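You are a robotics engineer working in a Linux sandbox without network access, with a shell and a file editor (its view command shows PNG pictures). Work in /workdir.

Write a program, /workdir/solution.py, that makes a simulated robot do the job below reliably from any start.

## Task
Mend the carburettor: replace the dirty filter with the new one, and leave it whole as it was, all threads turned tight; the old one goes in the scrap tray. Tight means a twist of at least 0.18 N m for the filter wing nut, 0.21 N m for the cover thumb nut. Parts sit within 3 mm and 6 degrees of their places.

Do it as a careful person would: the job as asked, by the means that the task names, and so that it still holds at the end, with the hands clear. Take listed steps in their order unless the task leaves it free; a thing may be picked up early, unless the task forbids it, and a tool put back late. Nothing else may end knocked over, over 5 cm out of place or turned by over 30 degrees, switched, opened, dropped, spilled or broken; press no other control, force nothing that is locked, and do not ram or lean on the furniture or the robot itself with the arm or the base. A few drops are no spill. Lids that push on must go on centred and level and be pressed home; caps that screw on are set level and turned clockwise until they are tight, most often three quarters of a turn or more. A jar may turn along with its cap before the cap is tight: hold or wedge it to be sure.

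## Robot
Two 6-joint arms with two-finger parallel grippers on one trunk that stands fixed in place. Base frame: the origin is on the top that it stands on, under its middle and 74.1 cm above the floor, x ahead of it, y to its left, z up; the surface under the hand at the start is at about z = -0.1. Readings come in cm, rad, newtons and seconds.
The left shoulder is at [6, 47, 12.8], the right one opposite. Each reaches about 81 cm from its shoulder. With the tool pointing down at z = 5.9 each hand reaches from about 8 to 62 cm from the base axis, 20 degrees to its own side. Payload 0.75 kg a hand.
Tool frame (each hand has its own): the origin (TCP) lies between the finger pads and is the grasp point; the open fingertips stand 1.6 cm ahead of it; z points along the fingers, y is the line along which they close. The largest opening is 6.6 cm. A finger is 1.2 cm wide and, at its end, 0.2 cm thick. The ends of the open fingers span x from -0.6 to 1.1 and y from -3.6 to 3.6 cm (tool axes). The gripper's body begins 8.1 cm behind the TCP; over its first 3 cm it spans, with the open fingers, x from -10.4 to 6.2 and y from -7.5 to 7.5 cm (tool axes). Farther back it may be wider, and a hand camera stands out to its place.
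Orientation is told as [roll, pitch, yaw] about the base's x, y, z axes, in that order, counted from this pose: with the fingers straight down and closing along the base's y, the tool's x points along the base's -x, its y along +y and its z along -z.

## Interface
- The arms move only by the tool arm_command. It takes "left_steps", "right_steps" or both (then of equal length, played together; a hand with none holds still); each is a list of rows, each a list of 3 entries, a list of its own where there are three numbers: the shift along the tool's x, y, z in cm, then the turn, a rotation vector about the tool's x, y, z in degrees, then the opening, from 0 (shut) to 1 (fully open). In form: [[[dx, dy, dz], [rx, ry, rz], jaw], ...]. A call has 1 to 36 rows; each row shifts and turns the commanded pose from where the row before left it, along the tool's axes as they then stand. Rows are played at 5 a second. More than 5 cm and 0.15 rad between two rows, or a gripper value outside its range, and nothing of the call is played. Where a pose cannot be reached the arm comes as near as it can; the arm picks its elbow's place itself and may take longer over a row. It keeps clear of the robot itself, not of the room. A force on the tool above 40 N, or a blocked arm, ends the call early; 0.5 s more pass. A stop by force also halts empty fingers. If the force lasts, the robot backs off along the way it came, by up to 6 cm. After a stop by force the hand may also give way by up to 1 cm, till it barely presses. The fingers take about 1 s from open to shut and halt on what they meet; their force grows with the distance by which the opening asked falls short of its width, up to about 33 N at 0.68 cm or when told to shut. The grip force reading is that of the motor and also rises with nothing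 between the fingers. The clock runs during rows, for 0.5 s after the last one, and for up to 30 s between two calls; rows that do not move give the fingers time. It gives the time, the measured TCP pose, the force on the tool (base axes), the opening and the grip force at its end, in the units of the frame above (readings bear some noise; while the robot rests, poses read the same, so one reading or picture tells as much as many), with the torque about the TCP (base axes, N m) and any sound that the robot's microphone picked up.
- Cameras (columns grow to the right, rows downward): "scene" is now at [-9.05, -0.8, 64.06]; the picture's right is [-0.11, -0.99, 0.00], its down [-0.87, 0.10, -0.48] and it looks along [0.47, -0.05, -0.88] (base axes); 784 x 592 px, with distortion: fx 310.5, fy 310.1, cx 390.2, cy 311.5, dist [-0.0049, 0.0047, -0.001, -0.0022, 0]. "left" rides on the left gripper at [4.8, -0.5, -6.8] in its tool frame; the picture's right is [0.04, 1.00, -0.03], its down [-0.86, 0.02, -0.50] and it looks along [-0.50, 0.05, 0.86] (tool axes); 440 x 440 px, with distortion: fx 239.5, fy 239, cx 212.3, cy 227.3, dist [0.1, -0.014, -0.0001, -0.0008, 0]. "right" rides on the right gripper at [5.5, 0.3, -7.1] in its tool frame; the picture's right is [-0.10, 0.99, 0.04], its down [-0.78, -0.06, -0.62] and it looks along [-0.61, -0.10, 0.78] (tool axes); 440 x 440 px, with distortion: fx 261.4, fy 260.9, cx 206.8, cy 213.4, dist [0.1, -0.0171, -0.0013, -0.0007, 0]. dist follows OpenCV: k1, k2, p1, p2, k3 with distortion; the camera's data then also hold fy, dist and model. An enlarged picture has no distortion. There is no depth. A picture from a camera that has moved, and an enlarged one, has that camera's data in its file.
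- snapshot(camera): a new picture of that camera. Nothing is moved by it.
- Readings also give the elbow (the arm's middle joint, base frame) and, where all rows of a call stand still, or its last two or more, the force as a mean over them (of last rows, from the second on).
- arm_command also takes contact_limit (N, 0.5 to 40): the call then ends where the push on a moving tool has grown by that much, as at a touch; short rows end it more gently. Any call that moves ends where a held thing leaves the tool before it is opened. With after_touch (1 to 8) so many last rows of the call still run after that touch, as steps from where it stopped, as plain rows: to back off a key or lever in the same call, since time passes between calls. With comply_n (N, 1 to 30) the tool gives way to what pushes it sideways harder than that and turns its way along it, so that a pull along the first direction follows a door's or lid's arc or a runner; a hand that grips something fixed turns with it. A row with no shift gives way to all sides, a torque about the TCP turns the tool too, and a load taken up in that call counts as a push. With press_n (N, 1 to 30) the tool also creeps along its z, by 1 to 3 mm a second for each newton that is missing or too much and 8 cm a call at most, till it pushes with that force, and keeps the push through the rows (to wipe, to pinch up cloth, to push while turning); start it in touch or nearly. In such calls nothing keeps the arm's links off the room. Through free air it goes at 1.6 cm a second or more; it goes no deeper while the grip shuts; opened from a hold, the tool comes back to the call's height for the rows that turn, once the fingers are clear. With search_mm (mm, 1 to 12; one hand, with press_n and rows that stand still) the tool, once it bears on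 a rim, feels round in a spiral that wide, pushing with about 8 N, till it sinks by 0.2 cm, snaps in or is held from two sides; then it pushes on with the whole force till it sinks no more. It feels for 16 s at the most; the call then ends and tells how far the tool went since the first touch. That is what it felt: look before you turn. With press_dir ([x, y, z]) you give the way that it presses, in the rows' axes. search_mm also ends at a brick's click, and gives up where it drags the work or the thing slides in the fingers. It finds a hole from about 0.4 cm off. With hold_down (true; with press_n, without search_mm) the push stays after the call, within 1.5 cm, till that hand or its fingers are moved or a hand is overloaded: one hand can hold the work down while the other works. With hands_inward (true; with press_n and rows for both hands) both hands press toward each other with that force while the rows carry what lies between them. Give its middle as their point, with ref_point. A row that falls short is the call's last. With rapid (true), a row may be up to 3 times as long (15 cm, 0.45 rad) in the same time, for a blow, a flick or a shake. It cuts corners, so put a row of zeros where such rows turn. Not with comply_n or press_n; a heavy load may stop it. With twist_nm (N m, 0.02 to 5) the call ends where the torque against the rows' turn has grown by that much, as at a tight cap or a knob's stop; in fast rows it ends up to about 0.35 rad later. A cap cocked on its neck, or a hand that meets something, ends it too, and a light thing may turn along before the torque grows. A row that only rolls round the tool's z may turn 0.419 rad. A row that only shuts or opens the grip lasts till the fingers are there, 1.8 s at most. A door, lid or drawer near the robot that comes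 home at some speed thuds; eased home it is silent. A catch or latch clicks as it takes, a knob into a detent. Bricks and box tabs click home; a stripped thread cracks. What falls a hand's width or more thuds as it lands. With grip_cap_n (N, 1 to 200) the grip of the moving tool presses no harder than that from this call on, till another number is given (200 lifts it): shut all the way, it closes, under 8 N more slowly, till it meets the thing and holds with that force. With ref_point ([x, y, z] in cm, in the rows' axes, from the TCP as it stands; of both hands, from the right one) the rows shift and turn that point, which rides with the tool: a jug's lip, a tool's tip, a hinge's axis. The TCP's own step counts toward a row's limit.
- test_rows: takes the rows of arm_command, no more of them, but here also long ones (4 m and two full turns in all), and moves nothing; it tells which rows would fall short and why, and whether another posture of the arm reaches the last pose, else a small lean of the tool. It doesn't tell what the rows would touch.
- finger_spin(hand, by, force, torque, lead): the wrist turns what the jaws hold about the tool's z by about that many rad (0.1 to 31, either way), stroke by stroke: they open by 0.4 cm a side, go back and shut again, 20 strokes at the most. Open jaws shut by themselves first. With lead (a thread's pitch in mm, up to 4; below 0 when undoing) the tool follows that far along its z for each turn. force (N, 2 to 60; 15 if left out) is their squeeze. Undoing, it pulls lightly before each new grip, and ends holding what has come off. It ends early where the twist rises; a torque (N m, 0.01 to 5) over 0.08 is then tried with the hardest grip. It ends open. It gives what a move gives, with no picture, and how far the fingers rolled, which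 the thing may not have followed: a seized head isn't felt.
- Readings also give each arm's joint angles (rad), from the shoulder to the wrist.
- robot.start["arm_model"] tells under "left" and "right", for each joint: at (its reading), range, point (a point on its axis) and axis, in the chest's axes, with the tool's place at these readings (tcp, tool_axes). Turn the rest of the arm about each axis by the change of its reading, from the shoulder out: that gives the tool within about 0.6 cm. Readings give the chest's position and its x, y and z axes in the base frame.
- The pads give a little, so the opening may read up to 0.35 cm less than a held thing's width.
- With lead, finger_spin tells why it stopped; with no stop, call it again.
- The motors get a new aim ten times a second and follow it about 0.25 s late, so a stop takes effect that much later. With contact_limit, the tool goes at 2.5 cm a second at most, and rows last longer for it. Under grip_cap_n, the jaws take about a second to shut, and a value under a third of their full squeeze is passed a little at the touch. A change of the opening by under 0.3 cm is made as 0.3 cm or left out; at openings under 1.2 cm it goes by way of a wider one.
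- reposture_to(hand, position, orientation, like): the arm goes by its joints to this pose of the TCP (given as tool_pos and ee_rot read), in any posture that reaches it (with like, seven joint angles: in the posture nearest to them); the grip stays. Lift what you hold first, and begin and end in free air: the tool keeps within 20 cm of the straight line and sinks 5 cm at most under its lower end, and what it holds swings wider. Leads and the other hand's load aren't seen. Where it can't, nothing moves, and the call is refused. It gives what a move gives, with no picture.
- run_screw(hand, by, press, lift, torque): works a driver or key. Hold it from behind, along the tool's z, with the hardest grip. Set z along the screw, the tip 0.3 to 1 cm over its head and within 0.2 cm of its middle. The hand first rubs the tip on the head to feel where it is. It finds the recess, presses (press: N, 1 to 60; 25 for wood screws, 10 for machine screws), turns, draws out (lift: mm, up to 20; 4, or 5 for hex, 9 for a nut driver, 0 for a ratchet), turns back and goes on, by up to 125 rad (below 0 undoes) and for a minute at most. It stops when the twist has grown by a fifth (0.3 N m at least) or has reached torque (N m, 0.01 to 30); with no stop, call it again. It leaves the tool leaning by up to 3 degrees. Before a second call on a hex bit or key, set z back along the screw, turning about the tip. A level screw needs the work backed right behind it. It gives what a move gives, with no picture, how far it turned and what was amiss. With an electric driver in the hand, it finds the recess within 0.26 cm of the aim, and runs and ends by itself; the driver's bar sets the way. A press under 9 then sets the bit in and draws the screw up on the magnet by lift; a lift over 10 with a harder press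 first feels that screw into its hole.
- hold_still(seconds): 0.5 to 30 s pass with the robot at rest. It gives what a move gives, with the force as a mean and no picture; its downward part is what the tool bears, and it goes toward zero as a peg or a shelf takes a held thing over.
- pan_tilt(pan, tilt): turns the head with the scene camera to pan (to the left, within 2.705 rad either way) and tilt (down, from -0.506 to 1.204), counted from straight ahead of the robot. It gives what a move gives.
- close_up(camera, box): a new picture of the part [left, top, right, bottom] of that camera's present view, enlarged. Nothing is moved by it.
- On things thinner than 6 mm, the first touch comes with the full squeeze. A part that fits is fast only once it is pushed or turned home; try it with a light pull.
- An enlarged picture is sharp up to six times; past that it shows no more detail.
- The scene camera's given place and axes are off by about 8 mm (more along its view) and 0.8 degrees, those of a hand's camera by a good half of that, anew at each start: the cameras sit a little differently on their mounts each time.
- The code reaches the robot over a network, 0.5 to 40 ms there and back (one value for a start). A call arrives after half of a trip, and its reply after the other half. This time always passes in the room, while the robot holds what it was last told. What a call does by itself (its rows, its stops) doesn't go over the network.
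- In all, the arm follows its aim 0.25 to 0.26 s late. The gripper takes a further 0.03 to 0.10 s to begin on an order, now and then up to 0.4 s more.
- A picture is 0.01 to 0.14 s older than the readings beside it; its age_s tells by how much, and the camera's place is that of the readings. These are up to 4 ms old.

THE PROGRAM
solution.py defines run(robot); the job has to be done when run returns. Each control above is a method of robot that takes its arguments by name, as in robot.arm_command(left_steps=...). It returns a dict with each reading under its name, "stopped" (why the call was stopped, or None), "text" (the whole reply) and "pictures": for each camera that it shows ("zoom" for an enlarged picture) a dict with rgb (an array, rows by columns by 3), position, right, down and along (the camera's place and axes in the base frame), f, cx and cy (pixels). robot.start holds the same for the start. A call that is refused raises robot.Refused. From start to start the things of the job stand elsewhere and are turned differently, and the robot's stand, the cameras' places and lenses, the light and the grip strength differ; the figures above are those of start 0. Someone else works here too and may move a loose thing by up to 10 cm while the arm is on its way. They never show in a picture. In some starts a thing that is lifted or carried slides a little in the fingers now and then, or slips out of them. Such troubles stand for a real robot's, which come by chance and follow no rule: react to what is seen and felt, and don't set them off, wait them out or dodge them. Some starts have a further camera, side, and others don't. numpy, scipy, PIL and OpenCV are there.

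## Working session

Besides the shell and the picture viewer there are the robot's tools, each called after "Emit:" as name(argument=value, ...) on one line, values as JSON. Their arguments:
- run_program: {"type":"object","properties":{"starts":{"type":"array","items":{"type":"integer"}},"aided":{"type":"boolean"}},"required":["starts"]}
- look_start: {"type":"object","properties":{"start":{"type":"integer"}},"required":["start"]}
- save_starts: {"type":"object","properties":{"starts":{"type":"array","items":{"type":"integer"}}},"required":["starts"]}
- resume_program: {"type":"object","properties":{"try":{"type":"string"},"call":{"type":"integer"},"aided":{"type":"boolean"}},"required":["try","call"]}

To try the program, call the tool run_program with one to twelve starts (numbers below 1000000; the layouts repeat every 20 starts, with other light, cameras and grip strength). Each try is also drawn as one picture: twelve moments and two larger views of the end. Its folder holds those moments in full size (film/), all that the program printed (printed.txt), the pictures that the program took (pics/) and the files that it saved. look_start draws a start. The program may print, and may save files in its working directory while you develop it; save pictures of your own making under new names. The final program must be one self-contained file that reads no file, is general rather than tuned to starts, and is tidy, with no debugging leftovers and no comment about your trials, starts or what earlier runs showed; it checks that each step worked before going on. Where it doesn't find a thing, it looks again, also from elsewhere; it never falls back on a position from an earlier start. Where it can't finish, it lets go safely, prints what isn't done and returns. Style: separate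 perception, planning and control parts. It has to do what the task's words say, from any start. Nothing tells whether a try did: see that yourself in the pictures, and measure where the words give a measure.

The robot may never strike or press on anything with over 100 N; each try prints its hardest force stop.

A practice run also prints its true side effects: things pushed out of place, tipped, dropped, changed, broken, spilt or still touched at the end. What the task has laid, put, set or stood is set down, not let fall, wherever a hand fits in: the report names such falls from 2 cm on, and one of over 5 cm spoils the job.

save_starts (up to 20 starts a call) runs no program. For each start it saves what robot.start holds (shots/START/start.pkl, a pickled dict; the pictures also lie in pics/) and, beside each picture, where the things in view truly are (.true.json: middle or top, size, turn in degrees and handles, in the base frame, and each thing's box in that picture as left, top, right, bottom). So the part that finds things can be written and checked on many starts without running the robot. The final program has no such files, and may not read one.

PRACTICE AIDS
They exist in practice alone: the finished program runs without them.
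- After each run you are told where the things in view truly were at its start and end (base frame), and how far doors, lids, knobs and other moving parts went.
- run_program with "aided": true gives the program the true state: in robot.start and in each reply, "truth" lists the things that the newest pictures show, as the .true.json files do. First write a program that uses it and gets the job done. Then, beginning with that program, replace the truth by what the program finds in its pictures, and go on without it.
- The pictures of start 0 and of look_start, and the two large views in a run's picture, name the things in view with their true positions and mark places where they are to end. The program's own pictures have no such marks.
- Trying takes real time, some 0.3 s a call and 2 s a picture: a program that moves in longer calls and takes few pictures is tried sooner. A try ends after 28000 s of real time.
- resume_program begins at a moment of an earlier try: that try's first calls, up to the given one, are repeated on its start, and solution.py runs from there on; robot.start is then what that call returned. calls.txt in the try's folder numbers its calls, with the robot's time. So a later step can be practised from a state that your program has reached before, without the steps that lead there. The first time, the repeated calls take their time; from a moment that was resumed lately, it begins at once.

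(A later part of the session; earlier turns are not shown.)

```bash
cd /workdir && cat src/20_perception.py
```

```text
# ======================================================================================
# Perception: shapes fitted to pictures
# ======================================================================================

HUES = {"red": (0, 24), "yellow": (42, 17), "blue": (215, 28)}
CHANCE, LIKELY, SURE = 0.23, 0.4, 0.62   # scores of a sighting
COARSE, FINE = 24, 40                    # steps of a search along the size of the sought thing

# How far a fit may shift and turn a thing along the base's axes.
STANDING = (2.0, 2.0, 0.1, 0.2 * DEG, 0.2 * DEG, 20 * DEG)
UPRIGHT = (2.0, 2.0, 3.0, 0.2 * DEG, 0.2 * DEG, 20 * DEG)
RESTING = (2.0, 2.0, 0.15, 1.5 * DEG, 1.5 * DEG, 20 * DEG)
ROUGHLY_STANDING = (2.0, 2.0, 1.0, 4 * DEG, 4 * DEG, 20 * DEG)
LEANING = (2.0, 2.0, 2.0, 10 * DEG, 10 * DEG, 20 * DEG)
ON_THREAD = (0.2, 0.2, 1.0, 0.2 * DEG, 0.2 * DEG, 20 * DEG)
ON_STUD = (0.3, 0.3, 1.0, 3 * DEG, 3 * DEG, 20 * DEG)
IN_HAND = (0.5, 0.5, 0.2, 2 * DEG, 2 * DEG, 20 * DEG)


def given_pose(data):
    """The pose that the robot gives for a picture's camera."""
    axes = np.array([data["right"], data["down"], data["along"]]).T
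    return pose(data["position"], Rotation.from_matrix(axes).as_rotvec())


class Picture:
    """An undistorted picture with its camera's pose and what stands in front of the lens."""

    def __init__(self, data, camera, blockers=(), joints=None):
        self.rgb = data["rgb"].astype(np.float32)
        self.focal, self.centre = data["f"], np.array([data["cx"], data["cy"]])
        self.given, self.camera, self.eye = given_pose(data), camera, camera[:3, 3]
        self.blockers, self.joints = blockers, joints
        self.maps = {}

    def project(self, points, camera=None):
        camera = self.camera if camera is None else camera
        local = (points - camera[:3, 3]) @ camera[:3, :3]
        return local[..., :2] / np.maximum(local[..., 2:], 0.1) * self.focal + self.centre

    def pixels_per_cm(self, point):
        return self.focal / max((point - self.eye) @ self.camera[:3, 2], 1.0)

    def shows(self, points):
        pixels = self.project(points)
        shown = np.all((pixels > 2) & (pixels < np.array(self.rgb.shape[1::-1]) - 3), axis=1)
        for shape, place in self.blockers:
            shown &= ~shape.hides(apply(inverse(place), self.eye), apply(inverse(place), points))
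        return shown

    def edge_map(self, blur):
        """Twice the edges' angle at each pixel as a complex number; its size nears 1 at a clear edge."""
        blur = 1.3 ** round(np.log(max(blur, 0.7)) / np.log(1.3))
        if blur not in self.maps:
            dy, dx = np.gradient(cv2.GaussianBlur(self.rgb, (0, 0), blur) * blur, axis=(0, 1))
            doubled = np.sum((dx + 1j * dy) ** 2, axis=2)
            self.maps[blur] = np.pad(doubled / (np.abs(doubled) + 40), 1).astype(np.complex64)
        return self.maps[blur]

    def colour_map(self, colour):
        """Which pixels have this colour."""
        if colour not in self.maps:
            smooth = cv2.GaussianBlur(self.rgb, (0, 0), 1.0)
            hue, saturation, value = cv2.split(cv2.cvtColor(smooth, cv2.COLOR_RGB2HSV))
            if colour == "dark":
                found = value < 0.6 * np.percentile(value, 85)
            else:
                middle, spread = HUES[colour]
                found = (np.abs(wrap(hue - middle, 360)) < spread) & (saturation > 0.38) & (value > 25)
            self.maps[colour] = np.pad(found, 1)
        return self.maps[colour]

    def sample(self, padded_map, points):
        pixels = np.clip(self.project(points) + 1.5, 0, np.array(padded_map.shape[1::-1]) - 1).astype(np.int32)
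        return padded_map[pixels[..., 1], pixels[..., 0]]

    def outline(self, shape, place, count, whole=False):
        """The shape's edge points that show here, their normals in the picture, and their share of all."""
        points, spans, _ = shape.outline(apply(inverse(place), self.eye), count)
        shown = self.shows(apply(place, points)) | whole
        points, spans = points[shown], spans[shown]
        along = self.project(apply(place, points + 0.01 * spans)) - self.project(apply(place, points))
        return points, along[:, ::-1] * (1, -1) / (norm(along)[:, None] + 1e-12), shown.mean()


@dataclass
class Sighting:
    """Where a shape was seen, how well it fits, and the edge points that say so."""
    place: np.ndarray
    score: float
    picture: Picture
    points: np.ndarray
    normals: np.ndarray
    pixels: np.ndarray

    def misfit(self, place, camera=None):
        return np.sum((self.picture.project(apply(place, self.points), camera) - self.pixels) * self.normals, axis=1)


def likeness(picture, shape, place, shifts, blur_cm, count, whole):
    """How well the shape's edges and colours match the picture at each shift from the place, up to 1.

    With `whole` no allowance is made for what is hidden.
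    """
    points, normals, share = picture.outline(shape, place, count, whole)
    if share < 0.25 or len(points) < 8:
        return np.zeros(len(shifts))
    edges = picture.edge_map(blur_cm * picture.pixels_per_cm(apply(place, shape.middle)))
    expected = (normals[:, 0] - 1j * normals[:, 1]) ** 2
    score = (picture.sample(edges, apply(place, points) + shifts[:, None]) @ expected).real / len(points)
    for colour, patch in shape.patches(apply(inverse(place), picture.eye)).items():
        patch = apply(place, patch)
        patch = patch[picture.shows(patch) | whole]
        if len(patch) >= 3:
            coloured = picture.sample(picture.colour_map(colour), patch + shifts[:, None]).mean(axis=1)
            score *= np.minimum(0.3 + coloured, 1)
    return score * min(0.5 + share, 1)


def match_edges(picture, shape, place, reach):
    """Pair the shape's edge points with the picture's best edge within `reach` pixels across them."""
    points, normals, _ = picture.outline(shape, place, 260)
    pixels = picture.project(apply(place, points))
    if len(points) == 0:
        return points, normals, pixels
    across = np.arange(-reach - 2, reach + 2.1, 0.5)
    along = np.arange(-2, 3)[:, None, None] * normals[:, ::-1] * (1, -1)
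    grid = ((pixels + along)[:, :, None] + across[:, None] * normals[:, None]).astype(np.float32)
    profiles = np.mean([cv2.remap(picture.rgb, g, None, cv2.INTER_LINEAR, borderMode=cv2.BORDER_REPLICATE)
                        for g in grid], axis=0)
    slopes = norm(profiles[:, 4:] - profiles[:, :-4])
    before, here, after, across = slopes[:, :-2], slopes[:, 1:-1], slopes[:, 2:], across[3:-3]
    merit = (here >= before) & (here > after)
    best = np.arange(len(points)), (merit * here / (here + 25) * np.exp(-(across / reach) ** 2)).argmax(axis=1)
    clear = merit[best] & (here[best] > 5)
    fraction = (after - before)[best] / (4 * (2 * here - before - after)[best] + 1e-6)
    pixels = pixels + (across[best[1]] + fraction)[:, None] * normals
    return points[clear], normals[clear], pixels[clear]


def refine(picture, shape, guess, freedom, slack, whole):
    """Fit the shape's pose to the edges near the guess; `freedom` is how far each coordinate may go."""
    pivot = pose(shape.middle)
    scale = picture.pixels_per_cm(apply(guess, shape.middle))

    def placed(x):
        return nudged(guess @ pivot, *np.split(x * freedom, 2)) @ inverse(pivot)

    x = np.zeros(6)
    for reach in np.maximum(slack * scale * np.array([1.0, 0.7, 0.45, 0.25, 0.15]), 2.5):
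        sighting = Sighting(guess, 0.0, picture, *match_edges(picture, shape, placed(x), reach))
        if len(sighting.points) < 15:
            return sighting
        slope = jacobian(lambda v: sighting.misfit(placed(v)), x)
        for _ in range(5):
            misfit = sighting.misfit(placed(x))
            weighted = slope.T / (1 + (misfit / (0.25 * reach)) ** 2) / reach ** 2
            x = x - np.linalg.solve(weighted @ slope + np.eye(6), weighted @ misfit + x)
    score = likeness(picture, shape, placed(x), np.zeros((1, 3)), shape.size / 140, 200, whole)[0]
    return replace(sighting, place=placed(x), score=score)


def spins(shape, place, step):
    """The place turned about the vertical in all the ways that look different."""
    upright = abs(place[2, 2]) > 0.99
    period, pivot = (shape.period, place[:3, 3]) if upright else (2 * np.pi, shape.footing(place))
    count = int(np.ceil(period * shape.size / 3 / step)) or 1
    return [pose(pivot, period * i / count * UP) @ pose(-pivot) @ place for i in range(count)]


def locate(picture, shape, guess, radius, freedom=STANDING, fineness=COARSE, heights=(0.0,), turned=True, allowed=None,
           least=LIKELY):
    """The best sighting of the shape within `radius` of the guess, or None.

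    `allowed` may tell for an array of foot positions which of them are possible.
    A search that is wider than the thing takes it only where it shows well.
    """
    step, wide = shape.size / fineness, radius > shape.size
    tiles = int(np.ceil(radius / (0.15 * norm(guess[:3, 3] - picture.eye))))
    tile = radius / tiles
    ticks = np.arange(-np.ceil(tile / step), np.ceil(tile / step) + 1) * step
    shifts = np.array(list(itertools.product(ticks, ticks, heights)))
    candidates = []
    for x, y in itertools.product(np.arange(1 - tiles, tiles, 2) * tile, repeat=2):
        centre = nudged(guess, (x, y, 0))
        usable = shifts[norm(shifts[:, :2] + (x, y)) <= radius + step]
        if allowed:
            usable = usable[allowed(centre[:3, 3] + usable)]
        if wide:
            usable = usable[picture.shows(apply(centre, shape.middle) + usable)]
        for place in (spins(shape, centre, step) if turned else [centre]) if len(usable) else ():
            scores = likeness(picture, shape, place, usable, 0.5 * step, 90, wide)
            scores *= 1 - 0.1 * norm(usable[:, :2] + (x, y)) / (radius + step)
            candidates.append((scores.max(), nudged(place, usable[scores.argmax()])))
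    candidates.sort(key=lambda candidate: -candidate[0])
    sightings = [refine(picture, shape, place, np.array(freedom), 1.5 * step, wide)
                 for score, place in candidates[:5] if score > max(0.1, 0.75 * candidates[0][0])]
    return max((s for s in sightings if s.score > least), key=lambda s: s.score, default=None)


def locate_resting(picture, part, footing, radius, enough=1.0, **options):
    """The best sighting of a part near the footing, whether it stands or has tumbled over; or None.

    The search ends at the first way of resting that scores `enough`.
    """
    def evidence(sighting):
        *_, length = part.shape.outline(apply(inverse(sighting.place), picture.eye), 200)
        return (sighting.score - CHANCE) * length

    sightings = []
    for rest in part.rests(footing):
        sightings += filter(None, [locate(picture, part.shape, rest, radius, RESTING, **options)])
        if any(sighting.score >= enough for sighting in sightings):
            break
    return max(sightings, key=evidence, default=None)


def locate_leaning(picture, shape, middle, radius, least=SURE):
    """The best sighting of a shape that is propped up at any angle with its middle near this point, or None."""
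    guesses = [pose(middle, (0, tip, 0)) @ pose(-shape.middle) for tip in np.arange(10, 180, 20) * DEG]
    heights = np.linspace(-0.3, 0.3, 5) * shape.size
    sightings = [locate(picture, shape, guess, radius, LEANING, heights=heights, least=least) for guess in guesses]
    return max(filter(None, sightings), key=lambda sighting: sighting.score, default=None)


def locate_wall(picture, leaflet):
    """The place of the wall behind the leaflet: on the line of the table across which the colour changes most."""
    colours, line = np.pad(picture.rgb, ((1, 1), (1, 1), (0, 0))), np.outer(np.arange(-50, 51), (0, 1, 0))

    def contrast(place):
        before, behind = (apply(place, line + (side, 0, 0)) for side in (-1.5, 1.5))
        change = picture.sample(colours, before) - picture.sample(colours, behind)
        hidden = LEAFLET.hides(apply(inverse(leaflet), picture.eye), apply(inverse(leaflet), before))
        return norm(change[~hidden].sum(axis=0))

    lines = itertools.product(leaflet[0, 3] + np.arange(12, 46), np.arange(-16, 17) * DEG)
    return max((pose((x, 0, leaflet[2, 3]), yaw * UP) for x, yaw in lines), key=contrast)


class Camera:
    """Takes enlarged pictures of chosen spots."""

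    def __init__(self, robot, name, data):
        self.robot, self.name = robot, name
        self.focal, self.centre = data["f"], np.array([data["cx"], data["cy"]])
        self.size = np.array(data["rgb"].shape[1::-1])

    def close_up(self, camera, point, radius):
        local = apply(inverse(camera), point)
        depth = max(local[2], 1.0)
        half = np.clip(self.focal * radius * norm(local) / depth ** 2 / self.size[1], 1 / 12, 1 / 2) * self.size
        middle = np.clip(local[:2] / depth * self.focal + self.centre, half, self.size - half)
        box = [int(round(v)) for v in (*(middle - half), *(middle + half))]
        return self.robot.close_up(camera=self.name, box=box)["pictures"]["zoom"]


class SceneCamera(Camera):
    """The camera on the mast; `shift` brings what it sees into line with the arms."""

    def __init__(self, robot):
        super().__init__(robot, "scene", robot.start["pictures"]["scene"])
        self.given, self.shift = given_pose(robot.start["pictures"]["scene"]), np.zeros(3)

    def turn(self, pan, tilt):
        """Turn the head and take a picture of all that it sees."""
        self.robot.pan_tilt(pan=pan, tilt=tilt)
        return self.look(np.zeros(3), np.inf)

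    def look(self, point, radius, blockers=()):
        data = self.close_up(pose(self.shift) @ self.given, point, radius)
        self.given = given_pose(data)
        return Picture(data, pose(self.shift) @ self.given, blockers)


def calibrate(kinematics, mount, sightings, touch=None):
    """Fit an arm's joint offsets and its camera's seat to sightings of the closed carburettor.

    `touch` are the joints at which the fingers, ajar, touched the cover's deck.
    Returns the carburettor's place and each sighting's median misfit in pixels.
    """
    spread = np.r_[np.array([1, 1, 4, 4, 3]) * DEG, [0.4] * 3, [0.6 * DEG] * 3, [3.0] * 3]
    first, tips = sightings[0].place[:3, 3], FINGERTIPS + np.outer((-0.5, 0.5), (0, AJAR, 0))
    yaws = [bearing(sighting.place[:, 0]) for sighting in sightings]

    def adopt(x):
        offsets, seat, lean, moved = np.split(x * spread, [5, 8, 11])
        kinematics.offsets = np.r_[0, offsets]
        kinematics.camera_error = mount @ pose(seat, lean) @ inverse(mount)
        foot = first + moved
        return foot, [s.misfit(pose(foot, yaw * UP), kinematics.true_camera(s.picture.joints, s.picture.given))
                      for s, yaw in zip(sightings, yaws)]

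    def residuals(x, softness):
        foot, misfits = adopt(x)
        misfit = np.concatenate(misfits)
        gap = 0 if touch is None else apply(kinematics.true_pose(touch), tips)[:, 2].min() - foot[2] - COVER_DECK
        return np.r_[0.5 * misfit / (1 + (misfit / softness) ** 2) ** 0.4, x, gap / 0.002]

    x = np.zeros(len(spread))
    for softness in (50.0, 1.0):
        x = least_squares(residuals, x, args=(softness,), max_nfev=20).x
    foot, misfits = adopt(x)
    return pose(foot, yaws[-1] * UP), [np.median(np.abs(misfit)) for misfit in misfits]
```

```bash
cd /workdir && cat src/30_planning.py
```

```text
# ======================================================================================
# Planning: what is where, clear hand poses, routes and carries
# ======================================================================================

PADS = 0.9   # how far ahead of the TCP the middle of a grip lies
TIP_ROOM = 0.2   # between the fingertips and what a gripped part stands on
BENCH = np.array([20.0, 0.0, 0.0])   # the middle of the table before the robot
MARGINS = (0.7, -0.3)   # to the oversized obstacles: as a rule, and at a pinch
TIPS = np.array([0, 90, 180]) * DEG   # a tumbled part is righted by quarter turns
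ROLLS = np.arange(-160, 161, 20) * DEG
TILTS = np.array([0, 10, 20, -10, 30, -20, -30, 45, -45]) * DEG

MAST = Shape([Solid(cylinder(4.7, -1, 10, sides=12)),
              Solid(np.vstack([lathe((2.4, 8), sides=12), lathe((2.4, 55), sides=12) + (-14, 0, 0)]))])
ARM_BASE = Solid(cylinder(10.8, -14, 4, sides=12))   # with the distance that the robot itself keeps from it
EASEL = Solid(slab([(-0.5, 0), (14.5, 27), (20, 27), (20, 0)], 43))
PLATE = Solid(cylinder(7.7, 0, 1.1, sides=12))
BODY = Solid(cylinder(5.3, 0, 9.4, sides=12))
STUD = Solid(cylinder(1.0, 0, STUD_HEIGHT, sides=12))
BULKS = {part: [Solid(cylinder(1.03 * norm(part.shape.corners[:, :2]).max(), 0, part.shape.height, sides=12))]
         for part in (THUMB_NUT, COVER, WING_NUT, DIRTY_FILTER, NEW_FILTER)}
BULKS[TRAY] = [Solid(wall * (side, side, 1)) for side in (-1, 1)
               for wall in (box(0.6, 11, 3.2) + (6.2, 0, 0), box(13, 0.6, 3.2) + (0, 5.2, 0))]


def hand_pose(position, yaw, tilt=0.0):
    """A pose with the fingers closing level; they point down, and by `tilt` along the yaw."""
    return pose(position, yaw * UP) @ about_y(np.pi - tilt)


def yaw_and_tilt(tool):
    yaw = bearing(tool[:, 1]) - np.pi / 2
    return yaw, np.arctan2(tool[:3, 2] @ heading(yaw), -tool[2, 2])


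def hover_pose(tool):
    """From here the hand looks at a part before it closes in to the given pose."""
    return nudged(tool @ pose(-3 * UP), 2 * UP)


def hand_spheres(gap):
    """Spheres (x, y, z, radius) that fill the gripper, in the tool's frame."""
    sections = ((1.3, -0.35, 0.35, 0.3), (0, -0.6, 0.6, 0.45), (-2, -1.0, 1.0, 0.8), (-4, -1.3, 1.4, 1.1),
                (-6.3, -1.6, 2.1, 1.3))
    fingers = [(x, side * (gap / 2 + r), z, r) for z, left, right, r in sections
               for x in (left, right) for side in (-1, 1)]
    rail = [(x, y, -9.7, 1.8) for x in (-1, 1) for y in (-6, -3, 0, 3, 6)]
    camera_and_motor = [(5.3, 0, -7.2, 1.5), (3.2, 0, -8.5, 1.2), (-8, 0, -12.6, 3.2), (-4.5, 0, -12.5, 2.4)]
    return np.array(fingers + rail + camera_and_motor + [(0, 0, z, 4.0) for z in (-13.5, -17, -20.5)])


@dataclass(frozen=True)
class Pick:
    """How the hand comes to a part."""
    part: Part
    grip: Grip
    yaw: float
    tilt: float = 0.0

    def tool(self, place, aloft=0.0):
        """The hand's pose for gripping the part at this place, so far aloft, with the fingertips off the ground."""
        point = apply(place, self.grip.height * UP)
        depth = (FINGERTIPS[2] - PADS) * np.cos(self.tilt) + max(np.sin(self.tilt) * np.array([-0.6, 0.8]))
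        point[2] = max(point[2], self.part.shape.footing(place)[2] - aloft + depth + TIP_ROOM)
        return hand_pose(point, self.yaw, self.tilt) @ pose((0, self.grip.aside, -PADS))

    def aligned(self, place):
        """The pick turned to the nearest yaw that the grip allows at this place."""
        if lies(place):
            wanted = bearing(place[:, 2]) + self.grip.endwise * np.pi / 2
        else:
            wanted = self.yaw if self.grip.yaw is None else bearing(place[:, 0]) + self.grip.yaw
        return replace(self, yaw=self.yaw + wrap(wanted - self.yaw, np.pi))

    def slant(self, place):
        """The angle between the hand and the axis of the part at this place."""
        return np.arccos(np.clip(-hand_pose((0, 0, 0), self.yaw, self.tilt)[:, 2] @ place[:, 2], -1, 1))


def lies(place):
    return abs(place[2, 2]) < 0.8


@dataclass(frozen=True)
class Site:
    """Where a part is taken from or put."""
    footing: np.ndarray
    lift: float = 3.0      # how far it must rise there to be free
    on_stud: bool = False
    tip: float = 0.0       # by what angle it is tipped when it is put
    yaw: float = 0.0       # of the hand that puts it

    def tool(self, part, hold):
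        """The hand's pose for having a part here that it holds like that."""
        if abs(hold[1, 2]) > 0.7:   # held by its ends, it can only be laid down
            turned = hand_pose((0, 0, 0), self.yaw) @ hold
        else:
            yaw, tilt = yaw_and_tilt(inverse(hold))
            turned = about_z(self.yaw) @ about_y(np.copysign(self.tip, tilt)) @ about_z(-yaw)
        return part.shape.resting(self.footing, turned) @ inverse(hold)


@dataclass
class World:
    """What is known of the bench. A thing that is not held is fitted, has a place or is missing."""
    shoulders: list
    carburettor: np.ndarray = None
    leaflet: np.ndarray = None
    fitted: list = field(default_factory=list)
    places: dict = field(default_factory=dict)
    misses: dict = field(default_factory=dict)   # for a thing, where it was lost and where it was sought in vain

    @property
    def axis(self):
        """Where the stud's axis meets the table."""
        return self.carburettor[:3, 3]

    def seat(self, part):
        return pose(self.axis + part.seat * UP)

    def place_of(self, part):
        return self.seat(part) if part in self.fitted else self.places[part]

    def remove(self, part):
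        self.places.pop(part, None)
        self.fitted = [other for other in self.fitted if other is not part]

    def miss(self, part, position):
        self.misses.setdefault(part, []).append(self.under(position))
        self.remove(part)

    def under(self, point):
        return np.r_[point[:2], self.axis[2]]

    def ground_levels(self, point):
        """How high over the table a thing may rest at this point: in the tray or on the carburettor's plate."""
        raised = [self.axis] + ([self.places[TRAY][:3, 3]] if TRAY in self.places else [])
        return (0.0, 0.35, 0.7) if norm(point - raised).min() < 7 else (0.0,)

    def stud_site(self, part):
        return Site(self.axis + part.seat * UP, STUD_HEIGHT + 1.2 - part.seat, on_stud=True)

    def tray_site(self):
        return Site(apply(self.places[TRAY], 0.35 * UP), 4.5)

    def site_at(self, part, place):
        footing = part.shape.footing(place)
        return self.stud_site(part) if norm(self.under(footing) - self.axis) < 2 else Site(footing)

    def in_tray(self, part):
        local = apply(inverse(self.places[TRAY]), part.shape.footing(self.places[part]))
        return bool(np.all(np.abs(local) < (4.5, 3.5, 1.5)))

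    def before_leaflet(self, points):
        local = apply(inverse(self.leaflet), points)
        return (local[:, 0] < 0) | (np.abs(local[:, 1]) > 25)

    def from_shoulders(self, points):
        return norm(points[:, None, :2] - np.array(self.shoulders)[:, :2]).min(axis=1)

    def on_bench(self, points):
        clear_of_robot = (points[:, 0] > -10) & (self.from_shoulders(points) > 11) & (norm(points[:, :2]) > 4.5)
        return clear_of_robot & self.before_leaflet(points)

    def may_lie(self, part, points):
        """At which of these points a thing can be: on the bench, and not where it has been missed twice."""
        misses = sum(norm((points - miss)[:, :2]) < 2 for miss in self.misses.get(part, []))
        return self.on_bench(points) & (misses < 2)

    def tiles(self, near, radius):
        """The middles of discs that cover the bench, the nearest first."""
        steps = 1.35 * radius * np.array(sorted(itertools.product(range(-5, 6), range(-5, 6), [0]), key=norm))
        others = near + steps[1:]
        return [near, *others[self.on_bench(others) & (norm(others - BENCH) < 58)]]

    def obstacles(self, ignore=()):
        """(solid, place) pairs of everything but the ignored things; the stud stands for all that is on it."""
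        found = [(solid, np.eye(4)) for solid in MAST.solids] + [(ARM_BASE, pose(s)) for s in self.shoulders]
        if self.carburettor is not None:
            found += [(EASEL, self.leaflet)]
            found += [(solid, self.carburettor) for solid in (PLATE, BODY, STUD) if solid not in ignore]
        things = [*self.places, *(() if STUD in ignore else self.fitted)]
        return found + [(solid, self.place_of(part)) for part in things if part not in ignore for solid in BULKS[part]]

    def blockers(self, sought):
        """(shape, place) pairs of what may hide the sought thing."""
        others = [part for part in (*self.places, *self.fitted) if part not in (sought, TRAY)]
        fixed = [(BARE_STUD, self.carburettor), (MAST, np.eye(4))]
        return fixed + [(part.shape, self.place_of(part)) for part in others]


class Planner:
    """Plans for one arm among fixed obstacles; `load` are points of what it holds, in the tool's frame."""

    ROUTE_LEAN = 15 * DEG

    def __init__(self, kinematics, obstacles, gap=OPEN, load=()):
        self.kinematics = kinematics
        self.planes = np.vstack([solid.planes @ inverse(place) for solid, place in obstacles])
        self.firsts = np.cumsum([0] + [len(solid.planes) for solid, _ in obstacles[:-1]])
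        self.spheres = np.vstack([hand_spheres(gap)] + [(*point, 0.0) for point in load])

    def distances(self, points):
        heights = points @ self.planes[:, :3].T + self.planes[:, 3]
        return np.maximum.reduceat(heights, self.firsts, axis=1).min(axis=1)

    def clearance(self, tool):
        q = self.kinematics.true_joints(tool)
        forearm = heading(q[0]) * np.sin(q[1] + q[2]) + UP * np.cos(q[1] + q[2])
        arm = apply(tool, -Kinematics.HAND * UP) - np.outer((6, 12, 18), forearm)
        distances = self.distances(np.vstack([apply(tool, self.spheres[:, :3]), arm]))
        return (distances - np.r_[self.spheres[:, 3], 4, 4, 3]).min()

    def room(self, tools, most_lean=0.0):
        """The least clearance of these poses; minus infinity if one is out of reach."""
        least = np.inf
        for tool in tools:
            tool = self.kinematics.within_reach(tool, most_lean)
            if tool is None:
                return -np.inf
            least = min(least, self.clearance(tool))
        return least

    def polar(self, tool):
        """A pose as radius and bearing from the shoulder, height, roll against that bearing, and tilt."""
        yaw, tilt = yaw_and_tilt(tool)
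        out = self.kinematics.outward(tool[:3, 3])
        return np.array([norm(tool[:2, 3] - self.kinematics.shoulder[:2]), out, tool[2, 3], wrap(yaw - out), tilt])

    def overwound(self, tool):
        """Whether a route would wind the wrist up to its stop on the way to this pose."""
        roll = self.polar(tool)[3]
        return abs(roll) > ROLLS[-1] or abs(self.kinematics.true_joints(tool)[5] + roll) > np.pi

    def waypoint(self, radius, out, height, roll, tilt):
        """The pose with these polar coordinates, leant, levelled and drawn in as far as the arm needs; or None."""
        tilts = np.linspace(tilt, 0, 1 + int(abs(tilt) / (5 * DEG)))
        for nearer, levelled in itertools.product(np.arange(radius, radius - 20, -1.0), tilts):
            position = self.kinematics.shoulder * (1, 1, 0) + nearer * heading(out) + height * UP
            tool = self.kinematics.within_reach(hand_pose(position, out + roll, levelled), self.ROUTE_LEAN)
            if tool is not None:
                return tool
        return None

    def path(self, corners, margins):
        """Poses from corner to corner, or None if a stretch comes nearer to something than its margin."""
        path = []
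        for a, b, margin in zip(corners, corners[1:], margins):
            change = b - a
            steps = max(norm(change[:3] * (1, max(a[0], b[0]), 1)) / 1.8, np.abs(change[3:]).max() / 0.11)
            for corner in np.linspace(a, b, int(np.ceil(steps)) + 1)[1:]:
                path.append(self.waypoint(*corner))
                if path[-1] is None or self.clearance(path[-1]) < margin:
                    return None
        return path

    def route(self, start, goal):
        """Poses along a clear way: up, round the shoulder (drawn in if need be), and down."""
        first, last = self.polar(start), self.polar(goal)
        tight = np.array([self.clearance(start), self.clearance(goal)]) - 0.6
        ways = []
        if norm(start[:3, 3] - goal[:3, 3]) < 3 and np.abs(first - last)[3:].max() < 0.5:
            ways.append(([first, last], [min(2.5, *tight)]))
        for margin, drawn_in, rise in itertools.product((2.5, 1.2, 0.3), (np.inf, 36, 27), (0, 2, 4, 7, 10, 15, 22)):
            up, down = (np.r_[end[:2], max(first[2], last[2]) + rise, end[3:]] for end in (first, last))
            inner = [np.r_[min(top[0], drawn_in), top[1:]] for top in (up, down)]
            leaving, arriving = np.minimum(tight, margin)
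            ways.append(([first, up, *inner, down, last], [leaving, margin, margin, margin, arriving]))
        for corners, margins in ways:
            path = self.path(corners, margins)
            if path is not None:
                return path
        raise Trouble("no clear way for the arm")

    def ranked(self, options, tools, site, lean, margin):
        """The options whose hand poses will do for taking or putting a part at the site, the best first."""
        merits = []
        for tool in tools:
            room = self.room([nudged(tool, site.lift * UP), hover_pose(tool), tool], lean)
            roll = abs(self.polar(tool)[3])
            merits.append(min(room, 3.5) - 0.4 * roll if room > margin and roll < 150 * DEG else -np.inf)
        return [options[index] for index in np.argsort(merits)[::-1] if merits[index] > -np.inf]

    def stroke(self, part, seat):
        """The widest span of yaws through which the hand can turn a nut on its seat."""
        yaws = self.kinematics.outward(seat[:3, 3]) + ROLLS
        clear = {yaw: self.room([Pick(part, part.grips[0], yaw).tool(seat)], part.lean) > 1.2 for yaw in yaws}
        longest = max((list(run) for free, run in itertools.groupby(yaws, clear.get) if free), key=len, default=[0.0])
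        if longest[-1] - longest[0] < np.pi - 1e-6:
            raise Trouble(f"no room to turn the {part.name}")
        return longest[0], longest[-1]

    def viewpoints(self, mount, point, spots, tilts, count):
        """Hand poses, as unlike as can be, in which the point lies at one of these spots of the camera's frame."""
        tools = []
        for roll, tilt, spot in itertools.product(ROLLS[1::2], tilts, spots):
            tool = hand_pose((0, 0, 0), self.kinematics.outward(point) + roll, tilt)
            tool[:3, 3] = point - apply(tool @ mount, spot)
            if self.room([tool]) > 4.0 and not self.overwound(tool):
                tools.append(tool)
        if not tools:
            return []
        joints = np.array([self.kinematics.true_joints(tool) for tool in tools]) * (3, 2, 1, 2, 2, 0.8)
        chosen = [norm(joints - np.median(joints, axis=0)).argmin()]
        while len(chosen) < min(count, len(tools)):
            chosen.append(norm(joints[:, None] - joints[chosen]).min(axis=1).argmax())
        return [tools[index] for index in chosen]


class Reach:
    """Tells how one arm can take and put parts in the world as it stands, with a margin to all else."""

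    def __init__(self, kinematics, world, margin=MARGINS[0]):
        self.kinematics, self.world, self.margin = kinematics, world, margin

    def planner(self, *ignore):
        return Planner(self.kinematics, self.world.obstacles(ignore))

    def ranked(self, options, tools, part, site):
        planner = self.planner(part, PLATE, STUD if site.on_stud else None)
        return planner.ranked(options, tools, site, part.lean * site.on_stud, self.margin)

    def picks(self, part, place, grip, tilt):
        """The picks with this grip and tilt that will do, the best first."""
        yaws = self.kinematics.outward(place[:3, 3]) + ROLLS
        picks = [Pick(part, grip, yaw, tilt).aligned(place) for yaw in yaws]
        picks = {round(wrap(pick.yaw), 3): pick for pick in picks}.values()
        picks = [pick for pick in picks if grip.slants[0] <= pick.slant(place) <= grip.slants[1]]
        return self.ranked(picks, [pick.tool(place) for pick in picks], part, self.world.site_at(part, place))

    def stud_picks(self, part):
        """The picks with the least tilt of the hand for a part on the stud, the best first."""
        for tilt in TILTS:
            picks = self.picks(part, self.world.seat(part), replace(part.grips[0], yaw=None), tilt)
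            if picks:
                return picks
        raise Trouble(f"no room to get at the {part.name}")

    def put(self, part, hold, site):
        """The site with the best yaw for putting a part there that is held like that, or None."""
        tool, most_tilt = site.tool(part, hold), (55 if not site.on_stud else 7 if part.pitch else 35) * DEG
        if abs(yaw_and_tilt(tool)[1]) > most_tilt or lies(tool @ hold) != lies(about_y(site.tip)):
            return None
        sites = [replace(site, yaw=yaw) for yaw in self.kinematics.outward(site.footing) + ROLLS]
        return next(iter(self.ranked(sites, [option.tool(part, hold) for option in sites], part, site)), None)

    def free_sites(self, part, tip):
        """Bare places on the table between the arms: the handiest first, the cramped ones last."""
        world = self.world
        spots = np.array(list(itertools.product(np.arange(6, 41, 3.0), np.arange(-36, 37, 3.0), [world.axis[2]])))
        room = self.planner(part).distances(spots + 0.5 * UP) - part.shape.size / 2
        cost = norm(spots - world.under(world.axis + self.kinematics.shoulder) / 2) + 3 * np.maximum(7.5 - room, 0)
        cramped = (room < 3.5) | (world.from_shoulders(spots) < 23)
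        usable = (room > 1.2) & (world.from_shoulders(spots) > 19)
        return [Site(spots[index], tip=tip) for index in np.lexsort((cost, cramped)) if usable[index]]

    def parking(self, part, hold):
        """The handiest free site for a part that is held like that."""
        for free in itertools.chain.from_iterable(self.free_sites(part, tip) for tip in TIPS):
            site = self.put(part, hold, free)
            if site:
                return site
        raise Trouble(f"no free spot for the {part.name}")


@dataclass
class Carry:
    """One arm's taking of a part and putting it at a site, where it then has `place`."""
    reach: Reach
    pick: Pick
    site: Site
    place: np.ndarray


def carries(reaches, part, place, sites):
    """All ways to carry a part from its place to one of the sites, those with the least tilt of the hand first."""
    options = []
    for grip, tilt, reach in itertools.product(part.grips, TILTS, reaches):
        for pick in reach.picks(part, place, grip, tilt)[:2 if lies(place) else 1]:
            awkwardness = max(abs(tilt), pick.slant(place)) + 0.2 * (tilt < 0) + (not grip.firm)
            options.append((round(awkwardness, 1), reach, pick))
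    for _, reach, pick in sorted(options, key=lambda option: option[0]):
        hold = inverse(pick.tool(place)) @ place
        for site in sites:
            site = reach.put(part, hold, site) if pick.grip.firm or not site.on_stud else None
            if site:
                yield Carry(reach, pick, site, site.tool(part, hold) @ hold)


def plan_carry(reaches, finishers, part, place, goal, stops):
    """The first carry of a way to the goal with so many stops on the table, or None.

    One of the finishers makes the last carry, and the part stands upright for it.
    """
    budget = iter(range(400))   # how many stops are tried in all

    def search(start, left):
        if left == 0:
            return next(carries(finishers, part, start, [goal]), None)
        options = carries(reaches, part, start, finishers[0].free_sites(part, TIPS[left - 1]))
        return next((carry for _, carry in zip(budget, options) if search(carry.place, left - 1)), None)

    return search(place, stops)
```

```bash
cd /workdir && cat src/40_control.py
```

```text
# ======================================================================================
# Control: the moves of one arm
# ======================================================================================

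class Arm:
    """Drives one arm by its joints, leading each by its sag and its friction."""

    SLIDING_LEAD = np.array([5.0, 10.5, 8.5, 1.5, 1.5, 5.0]) * 1e-3
    NUDGING_LEAD = np.array([4.5, 8.5, 6.0, 0.0, 0.0, 3.5]) * 1e-3
    CLOSE_ENOUGH = np.array([5.0, 8.0, np.inf, np.inf, np.inf, 30.0]) * 1e-3
    TOUCH = 8.0   # N read when the hand bears on something
    LOW = 0.2     # how far under its goal the hand may stay
    MOST_LEAN = 20 * DEG

    def __init__(self, robot, name):
        self.robot, self.name = robot, name
        start = robot.start
        self.kinematics = Kinematics(np.add(start["arm_model"][name]["point"][1], start["chest position"]).round(1))
        self.read(start)
        self.camera = Camera(robot, name, start["pictures"][name])
        self.mount = inverse(self.kinematics.nominal_pose(self.joints)) @ given_pose(start["pictures"][name])
        self.guess_aim()
        self.jaw = 1.0
        self.part, self.hold = None, None   # the held part and its pose in the tool's frame

    # ---- readings

    def read(self, reply):
        """Take over the readings of a reply; the tool's pose sharpens the rounded joint angles."""
        def reading(key):
            return np.array(reply[f"{self.name}_{key}"], float)

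        side, crank = (-1 if self.name == "left" else 1), Kinematics.ELBOW_CRANK
        angles = reading("joint angles")[[0, 1, 3, 4, 5, 6]] * (side, 1, 1, side, 1, side) + (0, crank, -crank, 0, 0, 0)
        tool = pose(reading("tool_pos"), Rotation.from_euler("xyz", reading("ee_rot")).as_rotvec()) @ about_y(np.pi)

        def disagreement(q):
            difference = inverse(tool) @ self.kinematics.nominal_pose(q)
            return np.r_[q - angles, difference[:3, 3] / 25, turn_of(difference)]

        self.joints = angles - np.linalg.lstsq(jacobian(disagreement, angles), disagreement(angles), rcond=None)[0]
        self.force, self.twist, self.gap = reading("ft_force"), reading("moment")[2], float(reading("finger_gap"))

    @property
    def tool(self):
        return self.kinematics.true_pose(self.joints)

    @property
    def height(self):
        return self.tool[2, 3]

    def look(self, point, radius, blockers=()):
        data = self.camera.close_up(self.tool @ self.kinematics.camera_error @ self.mount, point, radius)
        camera = self.kinematics.true_camera(self.joints, given_pose(data))
        return Picture(data, camera, [(fingers_shape(self.gap), self.tool), *blockers], self.joints)

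    # ---- aims

    @staticmethod
    def sag(q):
        upper, fore = np.sin(q[1]), np.sin(q[1] + q[2])
        return np.array([0, -13 * upper - 10 * fore, -12.3 * fore, 0, 0, 0]) * 1e-3

    @property
    def lead(self):
        return self.aim - self.sag(self.joints) - self.joints

    def guess_aim(self):
        """After a stop the robot holds the arm where it is, with an aim that is only roughly known."""
        self.aim, self.aim_known = self.joints + self.sag(self.joints), False
        self.commanded = self.kinematics.nominal_pose(self.aim)

    def send(self, aims, **options):
        """Send aims for the joints as the rows of one call. Returns why the arm has not followed them, or ""."""
        rows, commanded = [], self.commanded
        for aim in aims:
            step = inverse(commanded) @ self.kinematics.nominal_pose(aim)
            shift, turn = step[:3, 3].round(2), (turn_of(step) / DEG).round(2)   # as the robot rounds them
            rows.append([shift.tolist(), turn.tolist(), self.jaw])
            commanded = commanded @ pose(shift, turn * DEG)
        reply = self.robot.arm_command(**{f"{self.name}_steps": rows}, **options)
        self.aim, self.commanded = aims[-1], commanded
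        self.read(reply)
        behind = inverse(commanded) @ self.kinematics.nominal_pose(self.aim - self.lead)
        short = norm(behind[:3, 3]) > 4.5 or norm(turn_of(behind)) > 8 * DEG
        stop = reply["stopped"] or (f"the {self.name} arm falls short" if short else "")
        if stop:
            self.guess_aim()
        return stop

    def play(self, aims, expected=None, **options):
        """Lead the joints through these aims. True if they were stopped for the expected reason."""
        for first in range(0, len(aims), 36):
            stop = self.send(aims[first:first + 36], **options)
            emptied = "left the tool" in stop
            if self.part and (emptied or self.gap < 0.15):
                part, self.part = self.part, None
                raise Dropped(part, self.tool[:3, 3])
            if stop and expected is not None and expected in stop:
                return True
            if emptied:
                break
            if stop:
                raise Trouble(stop)
        return False

    def anchor(self):
        """In free air, give the robot an absolute aim, so that the relative rows count from a known one."""
        aim = np.clip(self.aim, Kinematics.LOWEST, Kinematics.HIGHEST)
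        target = self.kinematics.nominal_pose(aim) @ about_y(np.pi)
        self.read(self.robot.reposture_to(hand=self.name, position=target[:3, 3].tolist(),
                                          orientation=Rotation.from_matrix(target[:3, :3]).as_euler("xyz").tolist()))
        self.aim, self.aim_known, self.commanded = aim, True, self.kinematics.nominal_pose(aim)

    def relax(self):
        self.play([self.joints + self.sag(self.joints)])

    # ---- moves

    def follow(self, path):
        """Go through these poses as far as they are within reach."""
        lead, last, aims = self.lead, self.joints, []
        for wanted in path:
            tool = self.kinematics.within_reach(wanted, self.MOST_LEAN)
            if tool is None:
                break
            goal = self.kinematics.true_joints(tool)
            step = inverse(self.kinematics.true_pose(last)) @ tool
            for q in np.linspace(last, goal, 2 + int(max(norm(step[:3, 3]) / 2.5, norm(turn_of(step)) / 0.1)))[1:]:
                lead = np.clip(lead + 4 * (q - last), -self.SLIDING_LEAD, self.SLIDING_LEAD)
                aims.append(q + self.sag(q) + lead)
                last = q
        self.play(aims)

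    def glide(self, goal, step=0.7):
        start = self.tool
        change = inverse(start) @ goal
        shares = np.linspace(0, 1, 2 + int(norm(change[:3, 3]) / step))[1:]
        self.follow([start @ pose(change[:3, 3] * share, turn_of(change) * share) for share in shares])

    def settle(self, goal, across, over, point=(0, 0, PADS)):
        """Nudge the joints until this point of the tool is within `across` of the goal's and at most `over` above it.

        With `over` None only the wrist is used, so that a downward push is kept.
        """
        leant = self.kinematics.within_reach(goal, self.MOST_LEAN)
        target, joints = apply(goal, point), self.kinematics.true_joints(goal if leant is None else leant)
        for attempt in range(16):
            error = target - apply(self.tool, point)
            lenience = 1 + 0.06 * attempt
            level = over is None or error[2] < self.LOW and (-error[2] < over * lenience or self.force[2] > self.TOUCH)
            if level and norm(error[:2]) < across * lenience:
                return
            slope = jacobian(lambda q: apply(self.kinematics.true_pose(q), point), self.joints)
            change, lead = np.zeros(6), self.lead
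            if over is not None:
                change = np.where(np.abs(joints - self.joints) > self.CLOSE_ENOUGH, joints - self.joints, 0)
                rise = (error - slope @ change)[2]
                change[2] = rise / slope[2, 2] if rise > self.LOW or -rise > over and not level else 0
                lead[:3] *= np.where(change[:3] == 0, 0.7, 1)
            wrist = np.linalg.lstsq(slope[:2, 3:5], (error - slope @ change)[:2], rcond=None)[0]
            change[3:5] = np.where(np.abs(wrist) * Kinematics.HAND > 0.6 * across, np.clip(wrist, -0.03, 0.03), 0)
            way = np.sign(change)
            lead = np.where(way == 0, lead, way * np.maximum(way * lead - 0.4 * np.abs(change), self.NUDGING_LEAD))
            self.play([self.joints + self.sag(self.joints) + change + np.clip(lead, -0.03, 0.03)])
            if norm(self.force) > 22:
                return

    def lower(self, goal, beyond, hole=None, entry=np.inf):
        """Step straight down to the goal and at most `beyond` past it. True if the hand comes to bear on something.

        `hole` is a point of the tool that is kept centred, with most care where the hand is `entry` over the goal.
        """
        rise = self.height - goal[2, 3]
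        while rise > -beyond:
            entering = abs(rise - entry - 0.3) < 0.7
            rise -= 0.2 if entering or rise < 0.8 else 0.5
            self.glide(nudged(goal, rise * UP))
            if hole is not None:
                self.settle(goal, 0.06 if entering else 0.18, None, hole)
            if self.force[2] > self.TOUCH and self.height - goal[2, 3] - rise > 0.15:
                return True
        return False

    def roll(self, angle, step=20 * DEG, **options):
        """Turn the hand about its own axis, clockwise from above. True if a twist stopped it."""
        turns = np.linspace(0, angle, 1 + int(np.ceil(abs(angle) / step)))[1:]
        return self.play([self.aim + (0, 0, 0, 0, 0, turn) for turn in turns], "torque", **options)

    def wind_up(self, twist, end):
        """Turn on in small steps until this twist lasts or the wrist is at `end`.

        Returns the greatest twist that was read at two steps running.
        """
        lasting, last = 0.0, self.twist
        for _ in range(20):
            if lasting > twist or self.joints[5] > end:
                break
            self.roll((1 if last > twist else 2) * DEG)
            lasting, last = max(lasting, min(last, self.twist)), self.twist
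        return lasting

    def tug(self):
        """Pull lightly upward. True if the held part comes along."""
        height = self.height
        self.glide(nudged(self.tool, 0.7 * UP))
        if self.height > height + 0.35:
            return True
        self.relax()
        return False

    def feel_in(self):
        """Let the robot feel round under a light push until the held part sinks."""
        self.play([self.aim] * 5, "", press_n=6, search_mm=5)
        self.guess_aim()
        self.anchor()

    # ---- fingers

    def open(self, gap=OPEN):
        self.part, self.jaw = None, min(gap / OPEN, 1.0)
        self.play([self.aim])

    def shut(self, force):
        self.jaw = 0.0
        self.play([self.aim], grip_cap_n=force)
```

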